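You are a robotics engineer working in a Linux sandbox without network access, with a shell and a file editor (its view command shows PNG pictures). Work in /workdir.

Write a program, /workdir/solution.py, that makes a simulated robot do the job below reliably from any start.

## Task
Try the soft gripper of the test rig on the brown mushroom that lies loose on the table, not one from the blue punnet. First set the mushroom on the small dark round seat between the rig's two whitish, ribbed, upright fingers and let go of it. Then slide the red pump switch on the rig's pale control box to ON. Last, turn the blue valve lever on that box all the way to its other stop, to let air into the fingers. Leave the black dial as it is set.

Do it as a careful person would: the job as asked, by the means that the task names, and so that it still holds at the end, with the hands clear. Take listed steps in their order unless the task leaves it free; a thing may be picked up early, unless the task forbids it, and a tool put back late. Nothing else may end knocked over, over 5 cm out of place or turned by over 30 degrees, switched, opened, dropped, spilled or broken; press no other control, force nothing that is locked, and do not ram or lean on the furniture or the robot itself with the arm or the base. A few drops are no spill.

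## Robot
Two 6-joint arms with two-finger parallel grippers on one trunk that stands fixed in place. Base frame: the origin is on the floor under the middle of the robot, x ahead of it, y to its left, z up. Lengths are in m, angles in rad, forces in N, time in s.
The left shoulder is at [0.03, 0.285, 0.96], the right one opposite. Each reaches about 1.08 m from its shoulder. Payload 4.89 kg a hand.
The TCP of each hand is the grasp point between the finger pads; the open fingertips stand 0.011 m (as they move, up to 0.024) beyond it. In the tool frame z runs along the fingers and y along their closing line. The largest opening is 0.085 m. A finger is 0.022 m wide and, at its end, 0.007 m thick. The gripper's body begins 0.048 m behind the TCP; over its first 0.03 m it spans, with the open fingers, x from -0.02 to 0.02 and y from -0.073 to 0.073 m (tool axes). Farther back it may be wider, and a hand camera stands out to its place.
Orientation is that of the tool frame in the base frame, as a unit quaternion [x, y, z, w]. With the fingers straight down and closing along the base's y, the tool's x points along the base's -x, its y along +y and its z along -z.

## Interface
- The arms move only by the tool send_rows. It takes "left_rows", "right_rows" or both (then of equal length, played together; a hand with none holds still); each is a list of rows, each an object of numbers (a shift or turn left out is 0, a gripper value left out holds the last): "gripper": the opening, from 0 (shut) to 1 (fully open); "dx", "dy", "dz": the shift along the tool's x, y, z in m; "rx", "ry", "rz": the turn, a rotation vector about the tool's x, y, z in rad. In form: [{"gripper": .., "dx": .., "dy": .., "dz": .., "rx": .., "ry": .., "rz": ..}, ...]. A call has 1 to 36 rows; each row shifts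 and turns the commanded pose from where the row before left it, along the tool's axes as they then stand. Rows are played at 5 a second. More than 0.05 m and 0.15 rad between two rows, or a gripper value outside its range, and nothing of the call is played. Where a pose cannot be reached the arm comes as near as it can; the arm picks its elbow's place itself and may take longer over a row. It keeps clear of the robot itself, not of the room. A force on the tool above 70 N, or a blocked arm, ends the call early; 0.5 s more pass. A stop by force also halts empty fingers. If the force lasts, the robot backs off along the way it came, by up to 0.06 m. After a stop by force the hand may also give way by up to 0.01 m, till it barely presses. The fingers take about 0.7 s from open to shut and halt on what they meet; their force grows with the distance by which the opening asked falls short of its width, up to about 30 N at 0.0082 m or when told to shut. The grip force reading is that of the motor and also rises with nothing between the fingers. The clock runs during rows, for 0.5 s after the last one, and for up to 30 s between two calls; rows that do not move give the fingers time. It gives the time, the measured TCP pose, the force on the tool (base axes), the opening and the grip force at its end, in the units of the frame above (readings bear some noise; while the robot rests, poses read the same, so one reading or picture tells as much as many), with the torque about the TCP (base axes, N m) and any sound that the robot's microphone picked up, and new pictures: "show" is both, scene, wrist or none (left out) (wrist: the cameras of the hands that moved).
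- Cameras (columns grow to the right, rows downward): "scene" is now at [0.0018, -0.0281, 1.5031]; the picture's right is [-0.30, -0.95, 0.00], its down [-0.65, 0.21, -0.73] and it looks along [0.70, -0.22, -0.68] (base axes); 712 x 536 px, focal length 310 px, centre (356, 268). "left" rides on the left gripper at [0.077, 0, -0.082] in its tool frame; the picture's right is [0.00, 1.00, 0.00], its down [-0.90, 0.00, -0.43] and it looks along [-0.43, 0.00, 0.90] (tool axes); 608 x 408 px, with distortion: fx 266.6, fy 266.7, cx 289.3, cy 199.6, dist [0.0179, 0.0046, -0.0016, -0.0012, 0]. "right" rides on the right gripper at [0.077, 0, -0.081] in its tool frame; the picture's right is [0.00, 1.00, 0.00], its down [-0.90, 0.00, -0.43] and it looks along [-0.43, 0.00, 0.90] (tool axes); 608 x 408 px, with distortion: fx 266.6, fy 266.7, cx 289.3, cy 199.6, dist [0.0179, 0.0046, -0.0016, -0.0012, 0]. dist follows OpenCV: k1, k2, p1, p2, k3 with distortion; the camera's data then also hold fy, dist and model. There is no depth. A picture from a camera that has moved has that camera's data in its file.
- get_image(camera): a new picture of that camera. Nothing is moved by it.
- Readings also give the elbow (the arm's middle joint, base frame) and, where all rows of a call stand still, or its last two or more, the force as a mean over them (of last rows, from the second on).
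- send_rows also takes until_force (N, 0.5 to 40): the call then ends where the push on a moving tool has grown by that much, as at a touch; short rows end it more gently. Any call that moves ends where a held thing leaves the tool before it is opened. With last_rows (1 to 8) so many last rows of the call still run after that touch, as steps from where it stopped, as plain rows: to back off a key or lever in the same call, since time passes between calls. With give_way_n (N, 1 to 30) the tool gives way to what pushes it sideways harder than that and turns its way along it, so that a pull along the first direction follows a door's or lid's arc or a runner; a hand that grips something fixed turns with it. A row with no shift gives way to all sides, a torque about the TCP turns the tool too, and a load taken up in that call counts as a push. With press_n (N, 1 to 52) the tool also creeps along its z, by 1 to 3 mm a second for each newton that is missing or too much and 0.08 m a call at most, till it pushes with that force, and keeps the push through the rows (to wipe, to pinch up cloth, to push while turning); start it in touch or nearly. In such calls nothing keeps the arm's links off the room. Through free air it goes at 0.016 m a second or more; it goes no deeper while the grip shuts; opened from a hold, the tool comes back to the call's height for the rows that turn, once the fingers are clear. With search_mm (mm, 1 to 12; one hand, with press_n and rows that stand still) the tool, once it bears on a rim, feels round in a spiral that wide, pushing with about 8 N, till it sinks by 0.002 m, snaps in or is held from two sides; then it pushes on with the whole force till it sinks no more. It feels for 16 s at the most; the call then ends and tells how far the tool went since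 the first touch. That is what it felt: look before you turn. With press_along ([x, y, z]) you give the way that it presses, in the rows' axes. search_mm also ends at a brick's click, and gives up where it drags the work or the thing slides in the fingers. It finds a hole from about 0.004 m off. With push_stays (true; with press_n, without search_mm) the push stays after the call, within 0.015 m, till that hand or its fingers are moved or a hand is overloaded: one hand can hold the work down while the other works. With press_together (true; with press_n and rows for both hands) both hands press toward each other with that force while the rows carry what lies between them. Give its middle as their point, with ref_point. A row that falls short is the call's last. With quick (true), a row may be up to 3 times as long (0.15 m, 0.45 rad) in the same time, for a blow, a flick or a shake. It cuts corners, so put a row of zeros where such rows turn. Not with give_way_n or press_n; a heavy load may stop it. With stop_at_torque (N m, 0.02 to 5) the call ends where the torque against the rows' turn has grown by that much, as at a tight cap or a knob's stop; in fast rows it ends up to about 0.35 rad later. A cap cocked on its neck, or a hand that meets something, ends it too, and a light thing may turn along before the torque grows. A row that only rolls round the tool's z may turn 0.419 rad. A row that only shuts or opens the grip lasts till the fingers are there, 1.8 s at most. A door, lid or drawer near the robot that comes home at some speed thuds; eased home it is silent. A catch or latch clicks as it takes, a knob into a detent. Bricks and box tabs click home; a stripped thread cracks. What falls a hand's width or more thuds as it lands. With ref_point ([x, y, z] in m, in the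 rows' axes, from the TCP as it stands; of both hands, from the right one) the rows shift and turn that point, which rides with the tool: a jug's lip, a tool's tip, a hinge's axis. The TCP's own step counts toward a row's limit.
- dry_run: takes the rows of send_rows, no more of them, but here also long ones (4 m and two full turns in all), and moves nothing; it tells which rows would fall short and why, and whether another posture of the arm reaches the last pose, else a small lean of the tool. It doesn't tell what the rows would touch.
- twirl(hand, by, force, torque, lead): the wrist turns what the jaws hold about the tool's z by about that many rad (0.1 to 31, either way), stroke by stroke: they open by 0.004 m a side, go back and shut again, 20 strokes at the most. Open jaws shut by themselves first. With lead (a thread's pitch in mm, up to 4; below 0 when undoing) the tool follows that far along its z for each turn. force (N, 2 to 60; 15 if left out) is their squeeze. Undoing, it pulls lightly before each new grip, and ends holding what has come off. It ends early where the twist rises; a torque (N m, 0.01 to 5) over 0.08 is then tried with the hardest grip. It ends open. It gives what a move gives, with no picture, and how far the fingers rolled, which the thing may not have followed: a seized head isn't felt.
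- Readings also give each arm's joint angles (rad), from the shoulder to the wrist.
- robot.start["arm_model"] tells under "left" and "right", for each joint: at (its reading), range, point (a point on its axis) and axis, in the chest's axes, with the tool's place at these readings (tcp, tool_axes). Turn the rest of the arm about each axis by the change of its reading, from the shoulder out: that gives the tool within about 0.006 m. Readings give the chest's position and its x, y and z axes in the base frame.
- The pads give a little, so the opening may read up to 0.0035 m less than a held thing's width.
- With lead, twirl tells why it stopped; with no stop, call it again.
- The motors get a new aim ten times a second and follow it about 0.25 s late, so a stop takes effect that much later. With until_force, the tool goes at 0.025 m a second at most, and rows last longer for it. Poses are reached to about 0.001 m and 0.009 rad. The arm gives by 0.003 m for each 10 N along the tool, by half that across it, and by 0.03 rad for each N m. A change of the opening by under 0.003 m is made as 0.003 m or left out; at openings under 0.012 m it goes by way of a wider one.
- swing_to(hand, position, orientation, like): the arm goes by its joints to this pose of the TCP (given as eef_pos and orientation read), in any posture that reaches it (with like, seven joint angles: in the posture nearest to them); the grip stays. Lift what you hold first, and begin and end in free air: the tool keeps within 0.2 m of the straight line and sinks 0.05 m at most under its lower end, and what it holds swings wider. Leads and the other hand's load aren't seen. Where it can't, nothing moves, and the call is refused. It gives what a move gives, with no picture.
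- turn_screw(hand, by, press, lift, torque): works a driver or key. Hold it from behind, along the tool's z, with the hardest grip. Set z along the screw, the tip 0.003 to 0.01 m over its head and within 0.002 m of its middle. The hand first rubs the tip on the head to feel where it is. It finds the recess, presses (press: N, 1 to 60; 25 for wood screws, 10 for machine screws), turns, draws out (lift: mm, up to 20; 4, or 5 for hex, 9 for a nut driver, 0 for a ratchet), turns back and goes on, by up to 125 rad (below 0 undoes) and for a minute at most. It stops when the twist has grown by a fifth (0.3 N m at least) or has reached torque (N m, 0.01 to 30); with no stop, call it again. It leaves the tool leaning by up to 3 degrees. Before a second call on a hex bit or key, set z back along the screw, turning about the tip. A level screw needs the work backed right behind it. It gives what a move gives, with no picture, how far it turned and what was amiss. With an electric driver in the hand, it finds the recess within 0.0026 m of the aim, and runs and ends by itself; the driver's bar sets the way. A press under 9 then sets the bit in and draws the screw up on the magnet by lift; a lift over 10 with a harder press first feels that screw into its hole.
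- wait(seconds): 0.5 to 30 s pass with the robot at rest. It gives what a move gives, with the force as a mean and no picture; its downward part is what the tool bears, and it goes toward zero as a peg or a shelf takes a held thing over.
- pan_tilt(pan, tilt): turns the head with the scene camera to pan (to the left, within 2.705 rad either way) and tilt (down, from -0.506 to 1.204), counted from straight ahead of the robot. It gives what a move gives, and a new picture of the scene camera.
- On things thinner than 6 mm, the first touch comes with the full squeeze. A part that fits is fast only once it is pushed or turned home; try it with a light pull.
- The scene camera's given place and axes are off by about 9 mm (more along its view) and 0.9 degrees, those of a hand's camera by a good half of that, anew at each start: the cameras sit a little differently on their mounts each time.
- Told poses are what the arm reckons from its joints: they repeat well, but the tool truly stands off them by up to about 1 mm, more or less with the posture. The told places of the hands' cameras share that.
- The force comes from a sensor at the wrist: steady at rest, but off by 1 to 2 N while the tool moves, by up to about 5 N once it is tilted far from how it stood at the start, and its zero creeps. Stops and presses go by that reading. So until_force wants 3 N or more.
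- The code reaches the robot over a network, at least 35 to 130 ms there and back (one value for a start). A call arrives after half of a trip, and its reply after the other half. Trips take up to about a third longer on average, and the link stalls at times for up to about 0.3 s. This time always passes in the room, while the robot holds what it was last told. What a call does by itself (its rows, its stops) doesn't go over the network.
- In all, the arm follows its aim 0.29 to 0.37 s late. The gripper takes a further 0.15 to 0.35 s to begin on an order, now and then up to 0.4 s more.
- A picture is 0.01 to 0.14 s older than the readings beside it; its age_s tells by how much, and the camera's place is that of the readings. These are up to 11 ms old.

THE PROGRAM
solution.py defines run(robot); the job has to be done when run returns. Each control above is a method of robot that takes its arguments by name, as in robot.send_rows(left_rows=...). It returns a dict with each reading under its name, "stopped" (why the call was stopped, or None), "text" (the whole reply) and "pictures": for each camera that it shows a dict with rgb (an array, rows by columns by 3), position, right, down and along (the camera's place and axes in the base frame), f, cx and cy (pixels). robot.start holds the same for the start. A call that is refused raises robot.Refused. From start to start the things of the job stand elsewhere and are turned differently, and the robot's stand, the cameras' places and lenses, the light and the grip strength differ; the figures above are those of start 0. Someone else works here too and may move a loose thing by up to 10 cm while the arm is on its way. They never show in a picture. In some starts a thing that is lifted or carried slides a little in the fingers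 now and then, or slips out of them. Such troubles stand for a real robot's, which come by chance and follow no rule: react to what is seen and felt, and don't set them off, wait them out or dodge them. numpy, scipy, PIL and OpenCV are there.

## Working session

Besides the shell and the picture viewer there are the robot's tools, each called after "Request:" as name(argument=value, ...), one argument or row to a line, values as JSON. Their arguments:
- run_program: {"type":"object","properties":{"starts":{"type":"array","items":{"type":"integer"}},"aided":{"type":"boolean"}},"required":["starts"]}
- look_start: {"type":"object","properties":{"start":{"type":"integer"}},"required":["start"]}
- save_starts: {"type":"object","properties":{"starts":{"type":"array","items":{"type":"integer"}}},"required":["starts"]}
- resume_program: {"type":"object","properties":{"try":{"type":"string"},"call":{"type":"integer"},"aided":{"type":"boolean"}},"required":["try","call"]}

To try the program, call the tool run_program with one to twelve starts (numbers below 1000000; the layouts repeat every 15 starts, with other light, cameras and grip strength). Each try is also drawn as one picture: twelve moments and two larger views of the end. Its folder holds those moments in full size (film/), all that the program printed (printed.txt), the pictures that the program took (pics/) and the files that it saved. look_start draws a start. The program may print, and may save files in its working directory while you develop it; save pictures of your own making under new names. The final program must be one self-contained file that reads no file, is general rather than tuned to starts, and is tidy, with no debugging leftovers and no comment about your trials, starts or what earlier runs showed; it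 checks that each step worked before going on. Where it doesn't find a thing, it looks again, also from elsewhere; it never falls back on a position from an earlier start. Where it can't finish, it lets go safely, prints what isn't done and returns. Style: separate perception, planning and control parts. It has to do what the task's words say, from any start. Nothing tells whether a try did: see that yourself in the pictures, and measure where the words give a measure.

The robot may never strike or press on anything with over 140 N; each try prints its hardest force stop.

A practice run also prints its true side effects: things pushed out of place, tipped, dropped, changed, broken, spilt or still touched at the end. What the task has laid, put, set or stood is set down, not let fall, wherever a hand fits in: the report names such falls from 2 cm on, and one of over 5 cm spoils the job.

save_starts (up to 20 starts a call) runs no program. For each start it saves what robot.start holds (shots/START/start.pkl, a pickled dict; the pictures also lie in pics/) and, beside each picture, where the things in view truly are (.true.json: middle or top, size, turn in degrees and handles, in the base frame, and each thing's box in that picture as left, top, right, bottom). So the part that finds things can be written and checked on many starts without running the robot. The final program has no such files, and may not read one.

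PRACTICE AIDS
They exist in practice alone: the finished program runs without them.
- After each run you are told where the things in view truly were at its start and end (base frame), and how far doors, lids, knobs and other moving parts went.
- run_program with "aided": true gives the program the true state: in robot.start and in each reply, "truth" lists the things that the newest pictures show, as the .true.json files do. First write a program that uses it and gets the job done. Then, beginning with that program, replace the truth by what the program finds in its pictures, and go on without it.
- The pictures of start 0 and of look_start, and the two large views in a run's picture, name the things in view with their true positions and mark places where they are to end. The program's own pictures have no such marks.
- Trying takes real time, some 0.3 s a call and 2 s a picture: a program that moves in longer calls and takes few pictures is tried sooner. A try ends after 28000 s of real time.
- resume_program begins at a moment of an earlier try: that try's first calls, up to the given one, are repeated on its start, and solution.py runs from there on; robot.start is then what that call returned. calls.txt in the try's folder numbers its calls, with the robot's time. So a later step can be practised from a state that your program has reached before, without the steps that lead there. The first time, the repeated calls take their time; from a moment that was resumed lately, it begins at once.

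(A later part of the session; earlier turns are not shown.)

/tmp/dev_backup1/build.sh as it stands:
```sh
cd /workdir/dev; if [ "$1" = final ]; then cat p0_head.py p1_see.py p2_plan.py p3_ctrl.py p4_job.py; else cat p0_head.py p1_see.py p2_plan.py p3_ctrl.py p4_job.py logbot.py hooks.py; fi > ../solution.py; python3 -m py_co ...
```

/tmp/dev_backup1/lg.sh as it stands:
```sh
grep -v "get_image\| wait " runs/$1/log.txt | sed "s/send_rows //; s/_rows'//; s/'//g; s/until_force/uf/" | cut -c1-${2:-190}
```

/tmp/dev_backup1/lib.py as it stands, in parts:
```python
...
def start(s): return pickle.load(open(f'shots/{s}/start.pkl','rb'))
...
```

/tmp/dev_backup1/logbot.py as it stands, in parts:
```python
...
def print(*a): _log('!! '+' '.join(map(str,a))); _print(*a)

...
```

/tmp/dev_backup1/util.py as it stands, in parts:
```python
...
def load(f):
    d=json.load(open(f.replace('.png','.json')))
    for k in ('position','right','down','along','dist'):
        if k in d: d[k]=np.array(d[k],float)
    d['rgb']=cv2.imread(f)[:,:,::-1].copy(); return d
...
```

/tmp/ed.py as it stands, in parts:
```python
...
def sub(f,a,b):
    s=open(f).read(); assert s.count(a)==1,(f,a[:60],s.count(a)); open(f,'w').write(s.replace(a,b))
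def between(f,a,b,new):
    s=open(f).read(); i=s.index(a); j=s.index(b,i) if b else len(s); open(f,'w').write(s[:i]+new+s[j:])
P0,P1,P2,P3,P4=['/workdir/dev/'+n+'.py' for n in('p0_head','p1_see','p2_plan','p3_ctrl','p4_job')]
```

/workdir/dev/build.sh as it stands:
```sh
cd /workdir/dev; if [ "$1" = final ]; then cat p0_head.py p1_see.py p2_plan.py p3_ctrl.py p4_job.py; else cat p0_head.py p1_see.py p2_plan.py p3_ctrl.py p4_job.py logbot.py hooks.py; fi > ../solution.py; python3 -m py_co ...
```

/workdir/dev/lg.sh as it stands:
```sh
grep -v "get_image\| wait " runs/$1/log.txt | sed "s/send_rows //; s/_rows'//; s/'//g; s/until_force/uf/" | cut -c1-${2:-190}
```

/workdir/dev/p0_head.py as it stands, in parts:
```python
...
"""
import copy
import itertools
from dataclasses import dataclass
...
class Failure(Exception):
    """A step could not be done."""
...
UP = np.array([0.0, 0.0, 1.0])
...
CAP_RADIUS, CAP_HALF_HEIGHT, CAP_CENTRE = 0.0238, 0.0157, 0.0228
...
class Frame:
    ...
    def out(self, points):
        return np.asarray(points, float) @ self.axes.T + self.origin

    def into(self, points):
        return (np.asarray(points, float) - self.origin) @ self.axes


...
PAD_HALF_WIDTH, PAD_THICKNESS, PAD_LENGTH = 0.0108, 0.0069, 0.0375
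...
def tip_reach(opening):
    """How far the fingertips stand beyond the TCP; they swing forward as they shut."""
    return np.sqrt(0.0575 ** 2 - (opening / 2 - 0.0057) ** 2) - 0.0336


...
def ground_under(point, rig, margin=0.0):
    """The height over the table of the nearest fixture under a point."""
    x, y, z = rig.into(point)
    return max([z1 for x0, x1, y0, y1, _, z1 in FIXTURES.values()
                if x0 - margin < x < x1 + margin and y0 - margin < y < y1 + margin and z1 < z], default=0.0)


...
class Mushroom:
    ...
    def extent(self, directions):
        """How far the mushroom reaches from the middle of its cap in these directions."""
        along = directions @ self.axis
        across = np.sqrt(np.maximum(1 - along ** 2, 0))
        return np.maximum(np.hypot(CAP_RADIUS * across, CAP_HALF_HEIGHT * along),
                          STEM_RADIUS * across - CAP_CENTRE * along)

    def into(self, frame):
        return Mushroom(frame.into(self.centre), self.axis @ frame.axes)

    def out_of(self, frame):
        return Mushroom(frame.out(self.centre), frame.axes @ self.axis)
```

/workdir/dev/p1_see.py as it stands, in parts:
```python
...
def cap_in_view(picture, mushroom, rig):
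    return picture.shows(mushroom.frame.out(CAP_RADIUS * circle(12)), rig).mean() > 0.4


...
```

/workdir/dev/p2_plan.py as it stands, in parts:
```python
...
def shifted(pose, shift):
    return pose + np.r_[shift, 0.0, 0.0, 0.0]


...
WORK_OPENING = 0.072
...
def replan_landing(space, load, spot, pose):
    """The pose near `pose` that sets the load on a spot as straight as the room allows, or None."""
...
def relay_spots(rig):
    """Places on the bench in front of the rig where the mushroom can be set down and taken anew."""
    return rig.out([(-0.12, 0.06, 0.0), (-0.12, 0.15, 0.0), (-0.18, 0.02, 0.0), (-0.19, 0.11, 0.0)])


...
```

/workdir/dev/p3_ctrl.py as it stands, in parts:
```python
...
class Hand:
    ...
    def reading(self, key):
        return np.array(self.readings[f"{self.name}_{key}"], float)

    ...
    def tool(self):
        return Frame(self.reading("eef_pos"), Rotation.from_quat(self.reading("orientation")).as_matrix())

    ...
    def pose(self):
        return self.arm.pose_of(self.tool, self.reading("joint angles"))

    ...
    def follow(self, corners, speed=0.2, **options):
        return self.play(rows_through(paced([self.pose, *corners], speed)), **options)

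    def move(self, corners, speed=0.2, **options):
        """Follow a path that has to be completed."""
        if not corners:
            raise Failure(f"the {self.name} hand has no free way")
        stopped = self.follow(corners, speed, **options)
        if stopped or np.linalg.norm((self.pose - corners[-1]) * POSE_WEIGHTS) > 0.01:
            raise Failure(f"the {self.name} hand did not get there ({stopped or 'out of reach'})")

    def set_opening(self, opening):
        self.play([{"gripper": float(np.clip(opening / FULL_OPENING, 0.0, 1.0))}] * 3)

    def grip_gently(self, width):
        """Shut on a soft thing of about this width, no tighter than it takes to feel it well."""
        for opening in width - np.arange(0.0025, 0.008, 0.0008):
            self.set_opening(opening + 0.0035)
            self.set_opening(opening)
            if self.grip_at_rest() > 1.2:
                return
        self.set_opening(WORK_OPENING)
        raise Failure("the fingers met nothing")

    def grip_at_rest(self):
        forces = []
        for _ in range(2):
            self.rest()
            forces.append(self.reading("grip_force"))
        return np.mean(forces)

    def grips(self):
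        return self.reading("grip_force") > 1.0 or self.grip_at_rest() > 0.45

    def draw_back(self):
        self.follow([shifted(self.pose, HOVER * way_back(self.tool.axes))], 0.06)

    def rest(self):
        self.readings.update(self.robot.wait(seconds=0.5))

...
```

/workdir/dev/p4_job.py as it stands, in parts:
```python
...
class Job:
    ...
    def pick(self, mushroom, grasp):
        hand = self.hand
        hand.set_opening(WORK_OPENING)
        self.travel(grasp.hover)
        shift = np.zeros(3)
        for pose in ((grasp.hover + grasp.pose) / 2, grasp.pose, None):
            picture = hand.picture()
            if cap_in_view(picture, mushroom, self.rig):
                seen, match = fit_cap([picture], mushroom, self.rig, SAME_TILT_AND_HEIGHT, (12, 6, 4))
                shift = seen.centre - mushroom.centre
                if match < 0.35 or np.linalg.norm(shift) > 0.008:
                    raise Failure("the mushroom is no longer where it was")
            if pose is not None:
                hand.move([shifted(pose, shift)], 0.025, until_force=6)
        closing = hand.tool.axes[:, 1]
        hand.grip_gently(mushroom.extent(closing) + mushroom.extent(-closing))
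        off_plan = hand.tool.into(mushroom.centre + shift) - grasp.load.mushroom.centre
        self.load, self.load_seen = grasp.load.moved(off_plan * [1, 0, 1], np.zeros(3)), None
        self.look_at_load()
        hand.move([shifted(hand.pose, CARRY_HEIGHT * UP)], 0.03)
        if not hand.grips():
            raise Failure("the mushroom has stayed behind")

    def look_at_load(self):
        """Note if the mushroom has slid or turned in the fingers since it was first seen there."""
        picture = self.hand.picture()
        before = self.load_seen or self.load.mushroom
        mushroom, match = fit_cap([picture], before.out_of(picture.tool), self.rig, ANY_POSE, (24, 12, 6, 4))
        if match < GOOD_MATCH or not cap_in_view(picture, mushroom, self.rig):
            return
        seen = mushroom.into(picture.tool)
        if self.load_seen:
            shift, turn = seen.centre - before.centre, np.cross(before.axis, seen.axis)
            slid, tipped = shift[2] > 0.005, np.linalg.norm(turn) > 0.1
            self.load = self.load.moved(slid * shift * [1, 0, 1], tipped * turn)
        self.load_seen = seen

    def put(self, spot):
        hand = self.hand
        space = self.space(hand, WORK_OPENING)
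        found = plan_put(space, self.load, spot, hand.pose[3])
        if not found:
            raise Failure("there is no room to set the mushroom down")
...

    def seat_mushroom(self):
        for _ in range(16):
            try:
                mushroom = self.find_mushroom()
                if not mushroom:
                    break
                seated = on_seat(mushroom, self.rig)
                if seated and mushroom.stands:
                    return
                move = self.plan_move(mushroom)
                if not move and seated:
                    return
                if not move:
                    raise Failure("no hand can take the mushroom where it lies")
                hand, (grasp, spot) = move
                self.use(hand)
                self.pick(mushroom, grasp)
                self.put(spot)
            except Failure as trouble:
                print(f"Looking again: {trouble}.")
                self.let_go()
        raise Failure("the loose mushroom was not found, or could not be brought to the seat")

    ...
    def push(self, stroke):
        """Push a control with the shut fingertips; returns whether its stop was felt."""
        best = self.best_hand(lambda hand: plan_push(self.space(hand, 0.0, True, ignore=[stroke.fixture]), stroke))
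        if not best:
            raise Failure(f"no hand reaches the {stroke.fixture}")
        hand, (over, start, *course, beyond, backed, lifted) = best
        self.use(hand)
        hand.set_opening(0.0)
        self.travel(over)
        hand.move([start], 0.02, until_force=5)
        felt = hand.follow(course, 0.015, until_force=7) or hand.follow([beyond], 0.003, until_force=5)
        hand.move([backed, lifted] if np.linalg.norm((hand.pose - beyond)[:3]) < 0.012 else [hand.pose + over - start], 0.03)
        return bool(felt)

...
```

```bash
cd /workdir; for r in 015_start43 015_start23; do sh dev/lg.sh $r 175 | grep -v "fruit_balls\|brown_spots" | grep -B9 -A2 "slipped\|did not get there\|stayed behind" | head -40; echo; done
```

```text
  #52 {right: 9, uf: 6} t=103.7 p=[0.7931, 0.0749, 0.8568] F=[1.2, -0.3, 0.3] w=0.072 g=0.0
>> fit_cap box c=[0.7948 0.074  0.8193] tilt=1 az=32 match=0.90 intool=[1.5 -0.5 33.8] true c=[0.795, 0.075, 0.819] tilt=0 (0.0s)
  #55 {right: 8, uf: 6} t=107.3 p=[0.7945, 0.0739, 0.8267] F=[0.6, 0.0, 1.1] w=0.072 g=0.0
>> fit_cap box c=[0.795  0.0741 0.8191] tilt=1 az=41 match=0.80 intool=[-0.0 0.3 4.1] true c=[0.795, 0.075, 0.819] tilt=0 (0.1s)
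  #58 {right: 3} t=110.3 p=[0.7945, 0.0739, 0.8269] F=[0.5, -0.2, 1.0] w=0.0489 g=0.0
  #59 {right: 3} t=111.6 p=[0.7944, 0.0739, 0.8272] F=[0.8, -0.2, 1.9] w=0.0463 g=3.3
>> fit_cap box c=[0.7944 0.0736 0.8191] tilt=7 az=44 match=0.92 intool=[0.1 0.0 4.3] true c=[0.795, 0.074, 0.819] tilt=0 (0.0s)
  #64 {right: 5} t=116.8 p=[0.7941, 0.0738, 0.8434] F=[0.1, -0.2, -0.2] w=0.0463 g=3.4
  #65 {right: 16} t=118.7 p=[0.7544, 0.0946, 0.8431] F=[1.5, -0.9, 0.5] w=0.0448 g=0.3 | stopped in row 7 (right hand): the held thing left the tool; the commanded pose is now
!! Looking again: the right hand did not get there (stopped in row 7 (right hand): the held thing left the tool; the commanded pose is now the measured one).
>> fit_cap box c=[0.7744 0.0833 0.8216] tilt=26 az=114 match=0.97 intool=[-19.5 2.8 20.2] true c=[0.775, 0.084, 0.821] tilt=26 (0.0s)
  #78 {right: 3} t=132.7 p=[0.7544, 0.0947, 0.843] F=[1.2, -0.9, 0.6] w=0.0528 g=0.2

  #20 {right: 8, uf: 6} t=41.2 p=[0.9702, -0.171, 0.8562] F=[0.6, 0.5, 0.2] w=0.072 g=0.1
>> fit_cap box c=[ 0.9776 -0.1707  0.8189] tilt=1 az=-30 match=0.82 intool=[2.8 -0.3 34.4] true c=[0.979, -0.17, 0.819] tilt=0 (0.1s)
  #23 {right: 9, uf: 6} t=45.0 p=[0.9771, -0.1707, 0.8268] F=[0.3, 0.6, 0.3] w=0.0725 g=0.1
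>> fit_cap box c=[ 0.9774 -0.1706  0.8187] tilt=1 az=-7 match=0.73 intool=[0.8 -0.0 4.2] true c=[0.979, -0.17, 0.819] tilt=0 (0.0s)
  #26 {right: 3} t=48.0 p=[0.977, -0.1707, 0.8269] F=[0.0, 0.2, 0.1] w=0.0493 g=0.0
  #27 {right: 3} t=49.3 p=[0.977, -0.1707, 0.827] F=[0.2, 0.3, 0.6] w=0.0465 g=1.8
>> fit_cap box c=[ 0.9763 -0.1714  0.8194] tilt=10 az=8 match=0.82 intool=[1.2 -0.6 3.7] true c=[0.979, -0.17, 0.819] tilt=0 (0.0s)
  #32 {right: 5} t=54.4 p=[0.9766, -0.1704, 0.8426] F=[-0.2, 0.3, -0.5] w=0.0465 g=1.8
  #33 {right: 27} t=60.5 p=[0.5991, 0.0343, 0.8982] F=[0.9, 0.4, -0.9] w=0.0451 g=0.0 | stopped in row 27 (right hand): the held thing left the tool; the commanded pose is now
!! Looking again: the right hand did not get there (stopped in row 27 (right hand): the held thing left the tool; the commanded pose is now the measured one).
>> fit_cap box c=[0.5998 0.0309 0.8844] tilt=15 az=-68 match=0.18 intool=[-0.5 -2.4 10.8] true c=[0.705, 0.083, 0.819] tilt=165 (0.1s)
  #46 {right: 3} t=74.4 p=[0.5991, 0.0343, 0.8983] F=[1.2, 0.7, -0.7] w=0.0532 g=0.0
```

```bash
cd /workdir; cat > dev/x15.py <<'E'
import numpy as np, pickle
from scipy.spatial.transform import Rotation
def run(robot):
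    H=HAND; L=[]; rng=np.random.default_rng(2)
    def s(rows,**k): return robot.send_rows(**{H+'_rows':rows},**k)
    def g(w,**k): return dict(gripper=w/0.085,**k)
    def rd(r): return r['time'],r[H+'_gripper_width']*1000,r[H+'_grip_force'],bool(r['stopped'])
    def mv(d,n=1): return [dict(zip(('dx','dy','dz'),map(float,np.array(d)@R/n)))]*n
    def rel():
        r=robot.wait(seconds=0.5); T=[t for t in robot.get_image(camera=H)['truth'] if t['name']=='brown mushroom']
        return np.array(T[0]['centre'])-r[H+'_eef_pos']
    R=Rotation.from_quat(robot.start[H+'_orientation']).as_matrix()
    c=C0; v0=rel()
    for k in range(N):
        c+=rng.uniform(0.0005,0.0009); txt=''
        if k%10==9: s([g(0.056)]); s(mv(rel()-v0)+[{}])
        for j in range(12):
            a=rd(s([g(c+0.0035)]*3)); b=rd(s([g(c)]*3)); q=rd(robot.wait(seconds=0.5))
            ev=b[3] or abs(b[1]-q[1])>0.9 or max(b[2],q[2])>12
            L.append((str(k),c,a,b,q)); f=[q[2],b[2]]
            txt+='*' if ev else '.'
            if not ev and np.mean(f)>0.3:
                f+=[robot.wait(seconds=0.5)[H+'_grip_force'] for _ in range(2)]
                if np.mean(f)>GMIN: break
            c-=STEP
        txt+=f'{c*1000:.1f}/{np.mean(f):.1f}'
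        if np.mean(f)<0.75:
            v=rel(); r=s(mv([0,0,0.016],3)+mv([-0.007,0,0])+mv([-0.04,0,0],2)+mv([0.04,0,0],2)+mv([0.007,0,0]))
            txt+=f"<{'STOP' if r['stopped'] else ''}{np.linalg.norm(rel()-v)*1000:.0f}mm {np.mean([robot.wait(seconds=0.5)[H+'_grip_force'] for _ in range(4)]):.1f}>"
            s(mv([0,0,-0.016],6))
        print(txt,end=' ')
    s([g(0.072)]); pickle.dump(L,open('L.pkl','wb'))
E
cat dev/x15.py > solution.py; cat >> solution.py <<'E'
HAND='right'; C0=0.047; GMIN=0.5; N=50; STEP=0.0004
E
```

```text
(no output)
```

Request:
resume_program(
  try="011_start28",
  call=40,
  aided=true,
)

```text
start 28: the program ran to its end; ended at 1076 s after 820 calls; force stops 0; side effects: none; picture: runs/032_start28/film.png
truly, at the start (base frame, m): brown mushroom middle [1.023, 0.027, 0.819], turned -4.0 degrees; seat between the soft fingers top [0.668, 0.032, 0.853], turned 135.0 degrees; air pump switch middle [0.609, -0.138, 0.897], slid to 0.0 (shut 0.0, open 0.016); air valve middle [0.505, -0.046, 0.901], turned to -50.0 degrees (shut -50.0, open 50.0); tester lever middle [0.578, 0.268, 1.122], turned to -0.0 degrees (shut 0.0, open 90.0); force gauge middle [0.678, 0.296, 1.042], slid to -0.0 (shut 0.0, open 0.065); right soft finger tip middle [0.636, 0.064, 0.908], turned to -0.0 degrees (shut 0.0, open 40.0); finger rig plug middle [0.37, 0.052, 0.915], turned 135.0 degrees; right soft finger upper link middle [0.635, 0.065, 0.885], turned to -0.1 degrees (shut 0.0, open 40.0); right soft finger lower link middle [0.635, 0.065, 0.862], turned to -0.1 degrees (shut 0.0, open 40.0); right soft finger root middle [0.635, 0.065, 0.839], turned to -0.2 degrees (shut 0.0, open 40.0); left soft finger tip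 middle [0.701, -0.001, 0.908], turned to -0.0 degrees (shut 0.0, open 40.0); finger rig cord middle [0.426, 0.056, 0.818]; left soft finger upper link middle [0.701, -0.001, 0.885], turned to -0.1 degrees (shut 0.0, open 40.0); pressure regulator middle [0.553, -0.091, 0.898], turned to 120.0 degrees (shut 0.0, open 270.0); air hose middle [0.587, 0.014, 0.821]
truly, at the end (base frame, m): brown mushroom middle [0.96, -0.031, 0.818], turned -18.0 degrees; seat between the soft fingers top [0.668, 0.032, 0.853], turned 135.0 degrees; air pump switch middle [0.609, -0.138, 0.897], slid to 0.0 (shut 0.0, open 0.016); air valve middle [0.505, -0.046, 0.901], turned to -50.0 degrees (shut -50.0, open 50.0); left soft finger root middle [0.701, -0.001, 0.839], turned to -0.2 degrees (shut 0.0, open 40.0); left soft finger lower link middle [0.701, -0.001, 0.862], turned to -0.1 degrees (shut 0.0, open 40.0); left soft finger upper link middle [0.701, -0.001, 0.885], turned to -0.1 degrees (shut 0.0, open 40.0); left soft finger tip middle [0.701, -0.001, 0.908], turned to -0.0 degrees (shut 0.0, open 40.0); small foam sheet middle [0.804, -0.322, 0.802], turned 135.0 degrees; right soft finger root middle [0.635, 0.065, 0.839], turned to -0.2 degrees (shut 0.0, open 40.0); right soft finger lower link middle [0.635, 0.065, 0.862], turned to -0.1 degrees (shut 0.0, open 40.0); right soft finger upper link middle [0.635, 0.065, 0.885], turned to -0.1 degrees (shut 0.0, open 40.0); right soft finger tip middle [0.636, 0.064, 0.908], turned to -0.0 degrees (shut 0.0, open 40.0); lime middle [1.232, -0.27, 0.824]; tester lever middle [0.578, 0.268, 1.122], turned to -0.0 degrees (shut 0.0, open 90.0); air hose middle [0.587, 0.014, 0.821]
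truly, parts that move: air pump switch slides from 0 (shut) to 16 (open) mm: 0 at the start, 0 to 0 on the way, 0 at the end; air valve turns from -50 (shut) to 50 (open) degrees: -50 at the start, -50 to -50 on the way, -50 at the end; tester lever turns from 0 (shut) to 90 (open) degrees: -0 at the start, -0 to -0 on the way, -0 at the end; force gauge slides from 0 (shut) to 65 (open) mm: -0 at the start, -0 to -0 on the way, -0 at the end; right soft finger tip turns from 0 (shut) to 40 (open) degrees: -0 at the start, -0 to -0 on the way, -0 at the end; right soft finger upper link turns from 0 (shut) to 40 (open) degrees: -0.1 at the start, -0.1 to -0.1 on the way, -0.1 at the end; right soft finger lower link turns from 0 (shut) to 40 (open) degrees: -0.1 at the start, -0.1 to -0.1 on the way, -0.1 at the end; right soft finger root turns from 0 (shut) to 40 (open) degrees: -0.2 at the start, -0.2 to -0.2 on the way, -0.2 at the end
...46.8/0.5<8mm 0.2> ...46.6/0.7<1mm 0.8> ..47.0/0.6<1mm 0.3> ..47.2/0.5<1mm 0.5> ..47.5/0.7<1mm 0.3> .....46.7/1.0 ....46.1/1.3 .46.6/0.6<1mm 0.5> ...46.4/1.3 ..46.8/0.8 ..47.1/0.6<1mm 0.4> ....46.5/1.1 ..46.7/0.6<1mm 0.5> ....46.3/1.0 .47.0/0.9 ....46.5/1.2 ...46.6/0.7<1mm 0.7> ..47.0/0.6<1mm 0.4> ....46.5/1.1 .47.0/0.6<1mm 0.6> ....46.5/0.7<1mm 1.0> ..46.8/0.6<1mm 0.5> ..47.2/0.7<1mm 0.3> .....46.4/0.8 ...46.3/1.1 ...46.3/0.8 ...46.2/1.1 .47.0/0.8 ....46.3/1.3 ..46.5/0.6<0mm 0.3> ...46.3/0.8 ..46.7/1.0 ....46.3/0.9 ..46.7/0.6<1mm 0.6> ....46.3/0.8 .47.0/0.8 ....46.5/0.9 ..46.8/0.8 ..47.2/0.5<1mm 0.3> .....46.3/0.8 ..46.8/0.7<1mm 0.4> ....46.3/0.7<1mm 1.1> ..46.7/0.7<1mm 0.7> ....46.2/1.0 ...46.2/0.7<1mm 0.3> ..46.5/1.1 ..46.8/0.8 ..47.0/0.5<1mm 0.5> ...46.7/0.6<0mm 0.3> ...46.4/0.8
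```

```bash
cd /workdir; cat dev/ed.py; python3 - <<'E'
exec(open('/workdir/dev/ed.py').read())
between(P3,'    def grip_gently(self, width):','    def draw_back(self):','''    def grip_gently(self, width):
        """Shut on a soft thing of about this width, no tighter than it takes to feel it.

        The gripper makes no small moves, so each finer step comes from a wider opening.
        """
        for opening in width + np.arange(0.0006, -0.006, -0.0004):
            self.set_opening(opening + 0.0035)
            self.set_opening(opening)
            if self.reading("grip_force") + self.mean_grip(1) > 0.7 and self.mean_grip(3) > 0.5:
                return
        self.set_opening(WORK_OPENING)
        raise Failure("the fingers met nothing")

    def mean_grip(self, count):
        forces = []
        for _ in range(count):
            self.rest()
            forces.append(self.reading("grip_force"))
        return np.mean(forces)

    def grips(self):
        return self.mean_grip(4) > 0.25

''')
sub(P4,'''        if not hand.grips():
            raise Failure("the mushroom has stayed behind")
''','''        if not hand.grips() and not self.look_at_load():
            raise Failure("the mushroom has stayed behind")
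''')
sub(P4,'''        """Note if the mushroom has slid or turned in the fingers since it was first seen there."""''','''        """Whether the mushroom is seen between the pads; notes if it has slid or turned there."""''')
sub(P4,'''not cap_in_view(picture, mushroom, self.rig):
            return
''','''not cap_in_view(picture, mushroom, self.rig):
            return False
''')
sub(P4,'''        self.load_seen = seen

''','''        self.load_seen = seen
        return abs(seen.centre[0]) < PAD_HALF_WIDTH and seen.centre[2] < tip_reach(self.hand.opening) - 0.002

    def still_held(self):
        return self.look_at_load() or self.hand.grips()

''')
between(P4,'''        self.look_at_load()
        landing = replan''','    def seat_mushroom(self):','''        landing = replan_landing(space, self.load, spot, hand.pose) if self.still_held() else None
        if landing is None:
            raise Failure("the mushroom has slipped in the fingers")
        hand.move([shifted(landing, max(hand.pose[2] - landing[2], 0.006) * UP)], 0.02)
        self.lower(landing)
        self.release()

    def lower(self, landing):
        """Lower the load till it touches; a stop well above the landing is no touch."""
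        hand = self.hand
        for _ in range(3):
            hand.follow([shifted(landing, -0.003 * UP)], 0.005, until_force=3)
            if hand.pose[2] < landing[2] + 0.004 or not hand.grips():
                return

    def release(self):
        hand = self.hand
        self.load, self.last_seen = None, hand.tool.out(self.load.mushroom.centre)
        hand.set_opening(hand.opening + 0.008)
        hand.set_opening(WORK_OPENING)
        hand.draw_back()

    def let_go(self):
        """After trouble: set what is still held on the table, and bring the hand up into free air."""
        hand = self.hand
        if not self.load:
            if hand and self.rig.into(hand.tool.origin)[2] < 0.15:
                hand.draw_back()
            return
        for spot in relay_spots(self.rig):
            if ground_under(hand.tool.origin, self.rig, CAP_RADIUS) == 0 or not self.still_held():
                break
            with contextlib.suppress(Failure):
                return self.put(spot)
        if self.still_held():
            mushroom = self.load.mushroom.out_of(hand.tool)
            height = self.rig.into(mushroom.centre)[2] - mushroom.extent(-UP) - ground_under(mushroom.centre, self.rig)
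            self.lower(shifted(hand.pose, -max(height, 0.0) * UP))
        self.release()

''')
sub(P0,'import copy\n','import contextlib\nimport copy\n')
sub(P4,'''        hand.move([backed, lifted] if np.linalg.norm((hand.pose - beyond)[:3]) < 0.012 else [hand.pose + over - start], 0.03)
''','''        at_end = np.linalg.norm((hand.pose - beyond)[:3]) < 0.012
        hand.move([backed, lifted] if at_end else [hand.pose + over - start], 0.03)
''')
E
sh dev/build.sh; grep -n "def draw_back" -B32 dev/p3_ctrl.py | head -50; grep -n "def seat_mushroom" -B5 -A3 dev/p4_job.py
```

```text
import re
def sub(f,a,b):
    s=open(f).read(); assert s.count(a)==1,(f,a[:60],s.count(a)); open(f,'w').write(s.replace(a,b))
def between(f,a,b,new):
    s=open(f).read(); i=s.index(a); j=s.index(b,i) if b else len(s); open(f,'w').write(s[:i]+new+s[j:])
P0,P1,P2,P3,P4=['/workdir/dev/'+n+'.py' for n in('p0_head','p1_see','p2_plan','p3_ctrl','p4_job')]
1530 ../solution.py
72-        if not corners:
73-            raise Failure(f"the {self.name} hand has no free way")
74-        stopped = self.follow(corners, speed, **options)
75-        if stopped or np.linalg.norm((self.pose - corners[-1]) * POSE_WEIGHTS) > 0.01:
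76-            raise Failure(f"the {self.name} hand did not get there ({stopped or 'out of reach'})")
77-
78-    def set_opening(self, opening):
79-        self.play([{"gripper": float(np.clip(opening / FULL_OPENING, 0.0, 1.0))}] * 3)
80-
81-    def grip_gently(self, width):
82-        """Shut on a soft thing of about this width, no tighter than it takes to feel it.
83-
84-        The gripper makes no small moves, so each finer step comes from a wider opening.
85-        """
86-        for opening in width + np.arange(0.0006, -0.006, -0.0004):
87-            self.set_opening(opening + 0.0035)
88-            self.set_opening(opening)
89-            if self.reading("grip_force") + self.mean_grip(1) > 0.7 and self.mean_grip(3) > 0.5:
90-                return
91-        self.set_opening(WORK_OPENING)
92-        raise Failure("the fingers met nothing")
93-
94-    def mean_grip(self, count):
95-        forces = []
96-        for _ in range(count):
97-            self.rest()
98-            forces.append(self.reading("grip_force"))
99-        return np.mean(forces)
100-
101-    def grips(self):
102-        return self.mean_grip(4) > 0.25
103-
104:    def draw_back(self):
246-            mushroom = self.load.mushroom.out_of(hand.tool)
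247-            height = self.rig.into(mushroom.centre)[2] - mushroom.extent(-UP) - ground_under(mushroom.centre, self.rig)
248-            self.lower(shifted(hand.pose, -max(height, 0.0) * UP))
249-        self.release()
250-
251:    def seat_mushroom(self):
252-        for _ in range(16):
253-            try:
254-                mushroom = self.find_mushroom()
```

```bash
cd /workdir; sed -i 's/tip_reach(self.hand.opening) - 0.002/tip_reach(self.hand.opening) - 0.004/' dev/p4_job.py; sh dev/build.sh
```

```text
1530 ../solution.py
```

Request:
run_program(
  starts=[21,23,43,5,7,13],
  aided=true,
)

```text
start 21: the program ran to its end; ended at 185 s after 102 calls; force stops 0; side effects: none; picture: runs/033_start21/film.png
truly, at the start (base frame, m): brown mushroom middle [0.966, -0.013, 0.819], turned 129.0 degrees; seat between the soft fingers top [0.668, -0.039, 0.853], turned 135.0 degrees; air pump switch middle [0.609, -0.209, 0.897], slid to 0.0 (shut 0.0, open 0.016); air valve middle [0.505, -0.116, 0.901], turned to -50.0 degrees (shut -50.0, open 50.0); tester lever middle [0.578, 0.197, 1.122], turned to -0.0 degrees (shut 0.0, open 90.0); force gauge middle [0.678, 0.225, 1.042], slid to -0.0 (shut 0.0, open 0.065); finger rig plug middle [0.37, -0.018, 0.915], turned 135.0 degrees; right soft finger tip middle [0.636, -0.006, 0.908], turned to -0.0 degrees (shut 0.0, open 40.0); right soft finger upper link middle [0.635, -0.006, 0.885], turned to -0.1 degrees (shut 0.0, open 40.0); right soft finger lower link middle [0.635, -0.006, 0.862], turned to -0.1 degrees (shut 0.0, open 40.0); finger rig cord middle [0.426, -0.015, 0.818]; right soft finger root middle [0.635, -0.006, 0.839], turned to -0.2 degrees (shut 0.0,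 open 40.0); pressure regulator middle [0.553, -0.161, 0.898], turned to 120.0 degrees (shut 0.0, open 270.0); left soft finger tip middle [0.701, -0.071, 0.908], turned to -0.0 degrees (shut 0.0, open 40.0); air hose middle [0.587, -0.057, 0.821]; left soft finger upper link middle [0.701, -0.072, 0.885], turned to -0.1 degrees (shut 0.0, open 40.0)
truly, at the end (base frame, m): brown mushroom middle [0.669, -0.04, 0.873], turned 89.0 degrees; seat between the soft fingers top [0.668, -0.039, 0.853], turned 135.0 degrees; air pump switch middle [0.598, -0.22, 0.897], slid to 0.016 (shut 0.0, open 0.016); air valve middle [0.492, -0.103, 0.901], turned to 50.0 degrees (shut -50.0, open 50.0); tester lever middle [0.578, 0.197, 1.122], turned to -0.0 degrees (shut 0.0, open 90.0)
truly, parts that move: air pump switch slides from 0 (shut) to 16 (open) mm: 0 at the start, 0 to 16 on the way, 16 at the end; air valve turns from -50 (shut) to 50 (open) degrees: -50 at the start, -50 to 50 on the way, 50 at the end; tester lever turns from 0 (shut) to 90 (open) degrees: -0 at the start, -0 to -0 on the way, -0 at the end; force gauge slides from 0 (shut) to 65 (open) mm: -0 at the start, -0 to -0 on the way, -0 at the end; right soft finger tip turns from 0 (shut) to 40 (open) degrees: -0 at the start, -0 to 12.8 on the way, 12.8 at the end; right soft finger upper link turns from 0 (shut) to 40 (open) degrees: -0.1 at the start, -0.1 to 12.1 on the way, 12.1 at the end; right soft finger lower link turns from 0 (shut) to 40 (open) degrees: -0.1 at the start, -0.1 to 11 on the way, 11 at the end; right soft finger root turns from 0 (shut) to 40 (open) degrees: -0.2 at the start, -0.2 to 10.6 on the way, 9.9 at the end
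Done: the mushroom is on the seat, the pump is on and the valve is open.

start 23: the program ran to its end; ended at 189 s after 102 calls; force stops 0; side effects: none; picture: runs/033_start23/film.png
truly, at the start (base frame, m): brown mushroom middle [0.979, -0.17, 0.819], turned 23.0 degrees; seat between the soft fingers top [0.598, 0.032, 0.853], turned 135.0 degrees; air pump switch middle [0.538, -0.138, 0.897], slid to 0.0 (shut 0.0, open 0.016); air valve middle [0.435, -0.046, 0.901], turned to -50.0 degrees (shut -50.0, open 50.0); tester lever middle [0.508, 0.268, 1.122], turned to -0.0 degrees (shut 0.0, open 90.0); force gauge middle [0.607, 0.296, 1.042], slid to -0.0 (shut 0.0, open 0.065); right soft finger tip middle [0.565, 0.064, 0.908], turned to -0.0 degrees (shut 0.0, open 40.0); right soft finger upper link middle [0.564, 0.065, 0.885], turned to -0.1 degrees (shut 0.0, open 40.0); right soft finger lower link middle [0.564, 0.065, 0.862], turned to -0.1 degrees (shut 0.0, open 40.0); left soft finger tip middle [0.63, -0.001, 0.908], turned to -0.0 degrees (shut 0.0, open 40.0); gauge needle middle [0.476, -0.149, 0.926], turned to -0.0 degrees (shut 0.0, open 270.0); left soft finger upper link middle [0.631, -0.001, 0.885], turned to -0.1 degrees (shut 0.0, open 40.0); right soft finger root middle [0.564, 0.065, 0.839], turned to -0.2 degrees (shut 0.0, open 40.0); finger rig plug middle [0.3, 0.052, 0.915], turned 135.0 degrees; left soft finger lower link middle [0.631, -0.001, 0.862], turned to -0.1 degrees (shut 0.0, open 40.0); pressure regulator middle [0.482, -0.091, 0.898], turned to 120.0 degrees (shut 0.0, open 270.0)
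truly, at the end (base frame, m): brown mushroom middle [0.597, 0.032, 0.873], turned -31.0 degrees; seat between the soft fingers top [0.598, 0.032, 0.853], turned 135.0 degrees; air pump switch middle [0.527, -0.149, 0.897], slid to 0.016 (shut 0.0, open 0.016); air valve middle [0.421, -0.032, 0.901], turned to 50.0 degrees (shut -50.0, open 50.0); tester lever middle [0.508, 0.268, 1.122], turned to -0.0 degrees (shut 0.0, open 90.0); force gauge middle [0.607, 0.296, 1.042], slid to -0.0 (shut 0.0, open 0.065)
truly, parts that move: air pump switch slides from 0 (shut) to 16 (open) mm: 0 at the start, 0 to 16 on the way, 16 at the end; air valve turns from -50 (shut) to 50 (open) degrees: -50 at the start, -50 to 50 on the way, 50 at the end; tester lever turns from 0 (shut) to 90 (open) degrees: -0 at the start, -0 to -0 on the way, -0 at the end; force gauge slides from 0 (shut) to 65 (open) mm: -0 at the start, -0 to -0 on the way, -0 at the end; right soft finger tip turns from 0 (shut) to 40 (open) degrees: -0 at the start, -0 to 12.8 on the way, 12.8 at the end; right soft finger upper link turns from 0 (shut) to 40 (open) degrees: -0.1 at the start, -0.1 to 11.6 on the way, 11.6 at the end; right soft finger lower link turns from 0 (shut) to 40 (open) degrees: -0.1 at the start, -0.1 to 9.8 on the way, 9.8 at the end; left soft finger tip turns from 0 (shut) to 40 (open) degrees: -0 at the start, -0 to 12.8 on the way, 12.8 at the end
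Done: the mushroom is on the seat, the pump is on and the valve is open.

start 43: the program ran to its end; ended at 239 s after 124 calls; force stops 0; side effects: none; picture: runs/033_start43/film.png
truly, at the start (base frame, m): brown mushroom middle [1.023, 0.027, 0.819], turned -4.0 degrees; seat between the soft fingers top [0.668, 0.032, 0.853], turned 135.0 degrees; air pump switch middle [0.609, -0.138, 0.897], slid to 0.0 (shut 0.0, open 0.016); air valve middle [0.505, -0.046, 0.901], turned to -50.0 degrees (shut -50.0, open 50.0); tester lever middle [0.578, 0.268, 1.122], turned to -0.0 degrees (shut 0.0, open 90.0); finger rig plug middle [0.37, 0.052, 0.915], turned 135.0 degrees; force gauge middle [0.678, 0.296, 1.042], slid to -0.0 (shut 0.0, open 0.065); pressure regulator middle [0.553, -0.091, 0.898], turned to 120.0 degrees (shut 0.0, open 270.0); right soft finger tip middle [0.636, 0.064, 0.908], turned to -0.0 degrees (shut 0.0, open 40.0); right soft finger upper link middle [0.635, 0.065, 0.885], turned to -0.1 degrees (shut 0.0, open 40.0); right soft finger lower link middle [0.635, 0.065, 0.862], turned to -0.1 degrees (shut 0.0, open 40.0); finger rig cord middle [0.426, 0.056, 0.818]; left soft finger tip middle [0.701, -0.001, 0.908], turned to -0.0 degrees (shut 0.0, open 40.0); right soft finger root middle [0.635, 0.065, 0.839], turned to -0.2 degrees (shut 0.0, open 40.0); air hose middle [0.587, 0.014, 0.821]; left soft finger upper link middle [0.701, -0.001, 0.885], turned to -0.1 degrees (shut 0.0, open 40.0)
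truly, at the end (base frame, m): brown mushroom middle [0.669, 0.033, 0.873], turned 21.0 degrees; seat between the soft fingers top [0.668, 0.032, 0.853], turned 135.0 degrees; air pump switch middle [0.598, -0.149, 0.897], slid to 0.016 (shut 0.0, open 0.016); air valve middle [0.492, -0.032, 0.901], turned to 50.0 degrees (shut -50.0, open 50.0); tester lever middle [0.578, 0.268, 1.122], turned to -0.0 degrees (shut 0.0, open 90.0)
truly, parts that move: air pump switch slides from 0 (shut) to 16 (open) mm: 0 at the start, 0 to 16 on the way, 16 at the end; air valve turns from -50 (shut) to 50 (open) degrees: -50 at the start, -50 to 50 on the way, 50 at the end; tester lever turns from 0 (shut) to 90 (open) degrees: -0 at the start, -0 to -0 on the way, -0 at the end; force gauge slides from 0 (shut) to 65 (open) mm: -0 at the start, -0 to -0 on the way, -0 at the end; pressure regulator turns from 0 (shut) to 270 (open) degrees: 120 at the start, 120 to 120 on the way, 120 at the end; right soft finger tip turns from 0 (shut) to 40 (open) degrees: -0 at the start, -0 to 12.8 on the way, 12.8 at the end; right soft finger upper link turns from 0 (shut) to 40 (open) degrees: -0.1 at the start, -0.1 to 11.8 on the way, 11.8 at the end; right soft finger lower link turns from 0 (shut) to 40 (open) degrees: -0.1 at the start, -0.1 to 10.1 on the way, 10.1 at the end
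Done: the mushroom is on the seat, the pump is on and the valve is open.

start 5: the program ran to its end; ended at 202 s after 87 calls; force stops 0; side effects: none; picture: runs/033_start5/film.png
truly, at the start (base frame, m): brown mushroom middle [0.806, 0.368, 0.819], turned -51.0 degrees; seat between the soft fingers top [0.675, -0.18, 0.853], turned -135.0 degrees; air pump switch middle [0.845, -0.24, 0.897], slid to 0.0 (shut 0.0, open 0.016); air valve middle [0.753, -0.343, 0.901], turned to -50.0 degrees (shut -50.0, open 50.0); tester lever middle [0.439, -0.27, 1.122], turned to -0.0 degrees (shut 0.0, open 90.0); force gauge middle [0.411, -0.171, 1.042], slid to -0.0 (shut 0.0, open 0.065); gauge zero key middle [0.376, -0.158, 0.995], slid to -0.0 (shut 0.0, open 0.002); gauge power key middle [0.399, -0.136, 0.995], slid to -0.0 (shut 0.0, open 0.002); finger rig plug middle [0.655, -0.478, 0.915], turned -135.0 degrees; right soft finger tip middle [0.643, -0.213, 0.908], turned to -0.0 degrees (shut 0.0, open 40.0); right soft finger upper link middle [0.642, -0.213, 0.885], turned to -0.1 degrees (shut 0.0, open 40.0); right soft finger lower link middle [0.642, -0.213, 0.862], turned to -0.1 degrees (shut 0.0, open 40.0); right soft finger root middle [0.642, -0.213, 0.839], turned to -0.2 degrees (shut 0.0, open 40.0); left soft finger tip middle [0.708, -0.148, 0.908], turned to -0.0 degrees (shut 0.0, open 40.0); finger rig cord middle [0.652, -0.422, 0.818]; pressure regulator middle [0.798, -0.295, 0.898], turned to 120.0 degrees (shut 0.0, open 270.0)
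truly, at the end (base frame, m): brown mushroom middle [0.674, -0.181, 0.873], turned -44.0 degrees; seat between the soft fingers top [0.675, -0.18, 0.853], turned -135.0 degrees; air pump switch middle [0.856, -0.251, 0.897], slid to 0.016 (shut 0.0, open 0.016); air valve middle [0.739, -0.357, 0.901], turned to 50.0 degrees (shut -50.0, open 50.0); tester lever middle [0.439, -0.27, 1.122], turned to -0.0 degrees (shut 0.0, open 90.0)
truly, parts that move: air pump switch slides from 0 (shut) to 16 (open) mm: 0 at the start, 0 to 16 on the way, 16 at the end; air valve turns from -50 (shut) to 50 (open) degrees: -50 at the start, -50 to 50 on the way, 50 at the end; tester lever turns from 0 (shut) to 90 (open) degrees: -0 at the start, -0 to -0 on the way, -0 at the end; force gauge slides from 0 (shut) to 65 (open) mm: -0 at the start, -0 to -0 on the way, -0 at the end; gauge zero key slides from 0 (shut) to 2 (open) mm: -0 at the start, -0 to -0 on the way, -0 at the end; gauge power key slides from 0 (shut) to 2 (open) mm: -0 at the start, -0 to -0 on the way, -0 at the end; right soft finger tip turns from 0 (shut) to 40 (open) degrees: -0 at the start, -0 to 12.8 on the way, 12.8 at the end; right soft finger upper link turns from 0 (shut) to 40 (open) degrees: -0.1 at the start, -0.1 to 11.8 on the way, 11.8 at the end
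Done: the mushroom is on the seat, the pump is on and the valve is open.

start 7: the program ran to its end; ended at 195 s after 98 calls; force stops 0; side effects: none; picture: runs/033_start7/film.png
truly, at the start (base frame, m): brown mushroom middle [0.525, 0.136, 0.819], turned 119.0 degrees; seat between the soft fingers top [0.705, -0.15, 0.853], turned -90.0 degrees; air pump switch middle [0.867, -0.072, 0.897], slid to 0.0 (shut 0.0, open 0.016); air valve middle [0.875, -0.211, 0.901], turned to -50.0 degrees (shut -50.0, open 50.0); force gauge middle [0.511, -0.33, 1.042], slid to -0.0 (shut 0.0, open 0.065); tester lever middle [0.601, -0.381, 1.122], turned to -0.0 degrees (shut 0.0, open 90.0); gauge power key middle [0.478, -0.314, 0.995], slid to -0.0 (shut 0.0, open 0.002); gauge zero key middle [0.478, -0.346, 0.995], slid to -0.0 (shut 0.0, open 0.002); right soft finger tip middle [0.705, -0.196, 0.908], turned to -0.0 degrees (shut 0.0, open 40.0)
truly, at the end (base frame, m): brown mushroom middle [0.704, -0.15, 0.873], turned 107.0 degrees; seat between the soft fingers top [0.705, -0.15, 0.853], turned -90.0 degrees; air pump switch middle [0.883, -0.072, 0.897], slid to 0.016 (shut 0.0, open 0.016); air valve middle [0.875, -0.23, 0.901], turned to 50.0 degrees (shut -50.0, open 50.0); tester lever middle [0.601, -0.381, 1.122], turned to -0.0 degrees (shut 0.0, open 90.0); force gauge middle [0.511, -0.33, 1.042], slid to -0.0 (shut 0.0, open 0.065); gauge zero key middle [0.478, -0.346, 0.995], slid to -0.0 (shut 0.0, open 0.002); gauge power key middle [0.478, -0.314, 0.995], slid to -0.0 (shut 0.0, open 0.002)
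truly, parts that move: air pump switch slides from 0 (shut) to 16 (open) mm: 0 at the start, 0 to 16 on the way, 16 at the end; air valve turns from -50 (shut) to 50 (open) degrees: -50 at the start, -50 to 50 on the way, 50 at the end; force gauge slides from 0 (shut) to 65 (open) mm: -0 at the start, -0 to -0 on the way, -0 at the end; tester lever turns from 0 (shut) to 90 (open) degrees: -0 at the start, -0 to -0 on the way, -0 at the end; gauge power key slides from 0 (shut) to 2 (open) mm: -0 at the start, -0 to -0 on the way, -0 at the end; gauge zero key slides from 0 (shut) to 2 (open) mm: -0 at the start, -0 to -0 on the way, -0 at the end; right soft finger tip turns from 0 (shut) to 40 (open) degrees: -0 at the start, -0 to 12.8 on the way, 12.8 at the end; left soft finger tip turns from 0 (shut) to 40 (open) degrees: -0 at the start, -0 to 12.8 on the way, 12.8 at the end
Done: the mushroom is on the seat, the pump is on and the valve is open.

start 13: the program ran to its end; ended at 450 s after 157 calls; force stops 0; side effects: none; picture: runs/033_start13/film.png
truly, at the start (base frame, m): brown mushroom middle [1.023, 0.027, 0.819], turned -4.0 degrees; seat between the soft fingers top [0.668, 0.032, 0.853], turned 135.0 degrees; air pump switch middle [0.609, -0.138, 0.897], slid to 0.0 (shut 0.0, open 0.016); air valve middle [0.505, -0.046, 0.901], turned to -50.0 degrees (shut -50.0, open 50.0); tester lever middle [0.578, 0.268, 1.122], turned to -0.0 degrees (shut 0.0, open 90.0); finger rig plug middle [0.37, 0.052, 0.915], turned 135.0 degrees; force gauge middle [0.678, 0.296, 1.042], slid to -0.0 (shut 0.0, open 0.065); pressure regulator middle [0.553, -0.091, 0.898], turned to 120.0 degrees (shut 0.0, open 270.0);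 right soft finger tip middle [0.636, 0.064, 0.908], turned to -0.0 degrees (shut 0.0, open 40.0); right soft finger upper link middle [0.635, 0.065, 0.885], turned to -0.1 degrees (shut 0.0, open 40.0); right soft finger lower link middle [0.635, 0.065, 0.862], turned to -0.1 degrees (shut 0.0, open 40.0); finger rig cord middle [0.426, 0.056, 0.818]; left soft finger tip middle [0.701, -0.001, 0.908], turned to -0.0 degrees (shut 0.0, open 40.0); right soft finger root middle [0.635, 0.065, 0.839], turned to -0.2 degrees (shut 0.0, open 40.0); air hose middle [0.587, 0.014, 0.821]; left soft finger upper link middle [0.701, -0.001, 0.885], turned to -0.1 degrees (shut 0.0, open 40.0)
truly, at the end (base frame, m): brown mushroom middle [1.04, 0.108, 0.819], turned -1.0 degrees; seat between the soft fingers top [0.668, 0.032, 0.853], turned 135.0 degrees; air pump switch middle [0.609, -0.138, 0.897], slid to 0.0 (shut 0.0, open 0.016); air valve middle [0.505, -0.046, 0.901], turned to -50.0 degrees (shut -50.0, open 50.0); tester lever middle [0.578, 0.268, 1.122], turned to -0.0 degrees (shut 0.0, open 90.0)
truly, parts that move: air pump switch slides from 0 (shut) to 16 (open) mm: 0 at the start, 0 to 0 on the way, 0 at the end; air valve turns from -50 (shut) to 50 (open) degrees: -50 at the start, -50 to -50 on the way, -50 at the end; tester lever turns from 0 (shut) to 90 (open) degrees: -0 at the start, -0 to -0 on the way, -0 at the end; force gauge slides from 0 (shut) to 65 (open) mm: -0 at the start, -0 to -0 on the way, -0 at the end; pressure regulator turns from 0 (shut) to 270 (open) degrees: 120 at the start, 120 to 120 on the way, 120 at the end; right soft finger tip turns from 0 (shut) to 40 (open) degrees: -0 at the start, -0 to -0 on the way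, -0 at the end; right soft finger upper link turns from 0 (shut) to 40 (open) degrees: -0.1 at the start, -0.1 to -0.1 on the way, -0.1 at the end; right soft finger lower link turns from 0 (shut) to 40 (open) degrees: -0.1 at the start, -0.1 to -0.1 on the way, -0.1 at the end
Looking again: the mushroom is no longer where it was.
Looking again: no hand can take the mushroom where it lies.
Looking again: no hand can take the mushroom where it lies.
Looking again: no hand can take the mushroom where it lies.
Looking again: no hand can take the mushroom where it lies.
Looking again: no hand can take the mushroom where it lies.
Looking again: no hand can take the mushroom where it lies.
Looking again: no hand can take the mushroom where it lies.
Looking again: no hand can take the mushroom where it lies.
Looking again: no hand can take the mushroom where it lies.
Looking again: no hand can take the mushroom where it lies.
Looking again: no hand can take the mushroom where it lies.
Looking again: no hand can take the mushroom where it lies.
Looking again: no hand can take the mushroom where it lies.
Looking again: no hand can take the mushroom where it lies.
Looking again: no hand can take the mushroom where it lies.
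Stopped: the loose mushroom was not found, or could not be brought to the seat. Not done: set the mushroom on the seat; slide the pump switch to ON; turn the valve lever to its other stop; have the mushroom stay on the seat; take the hands clear.
```

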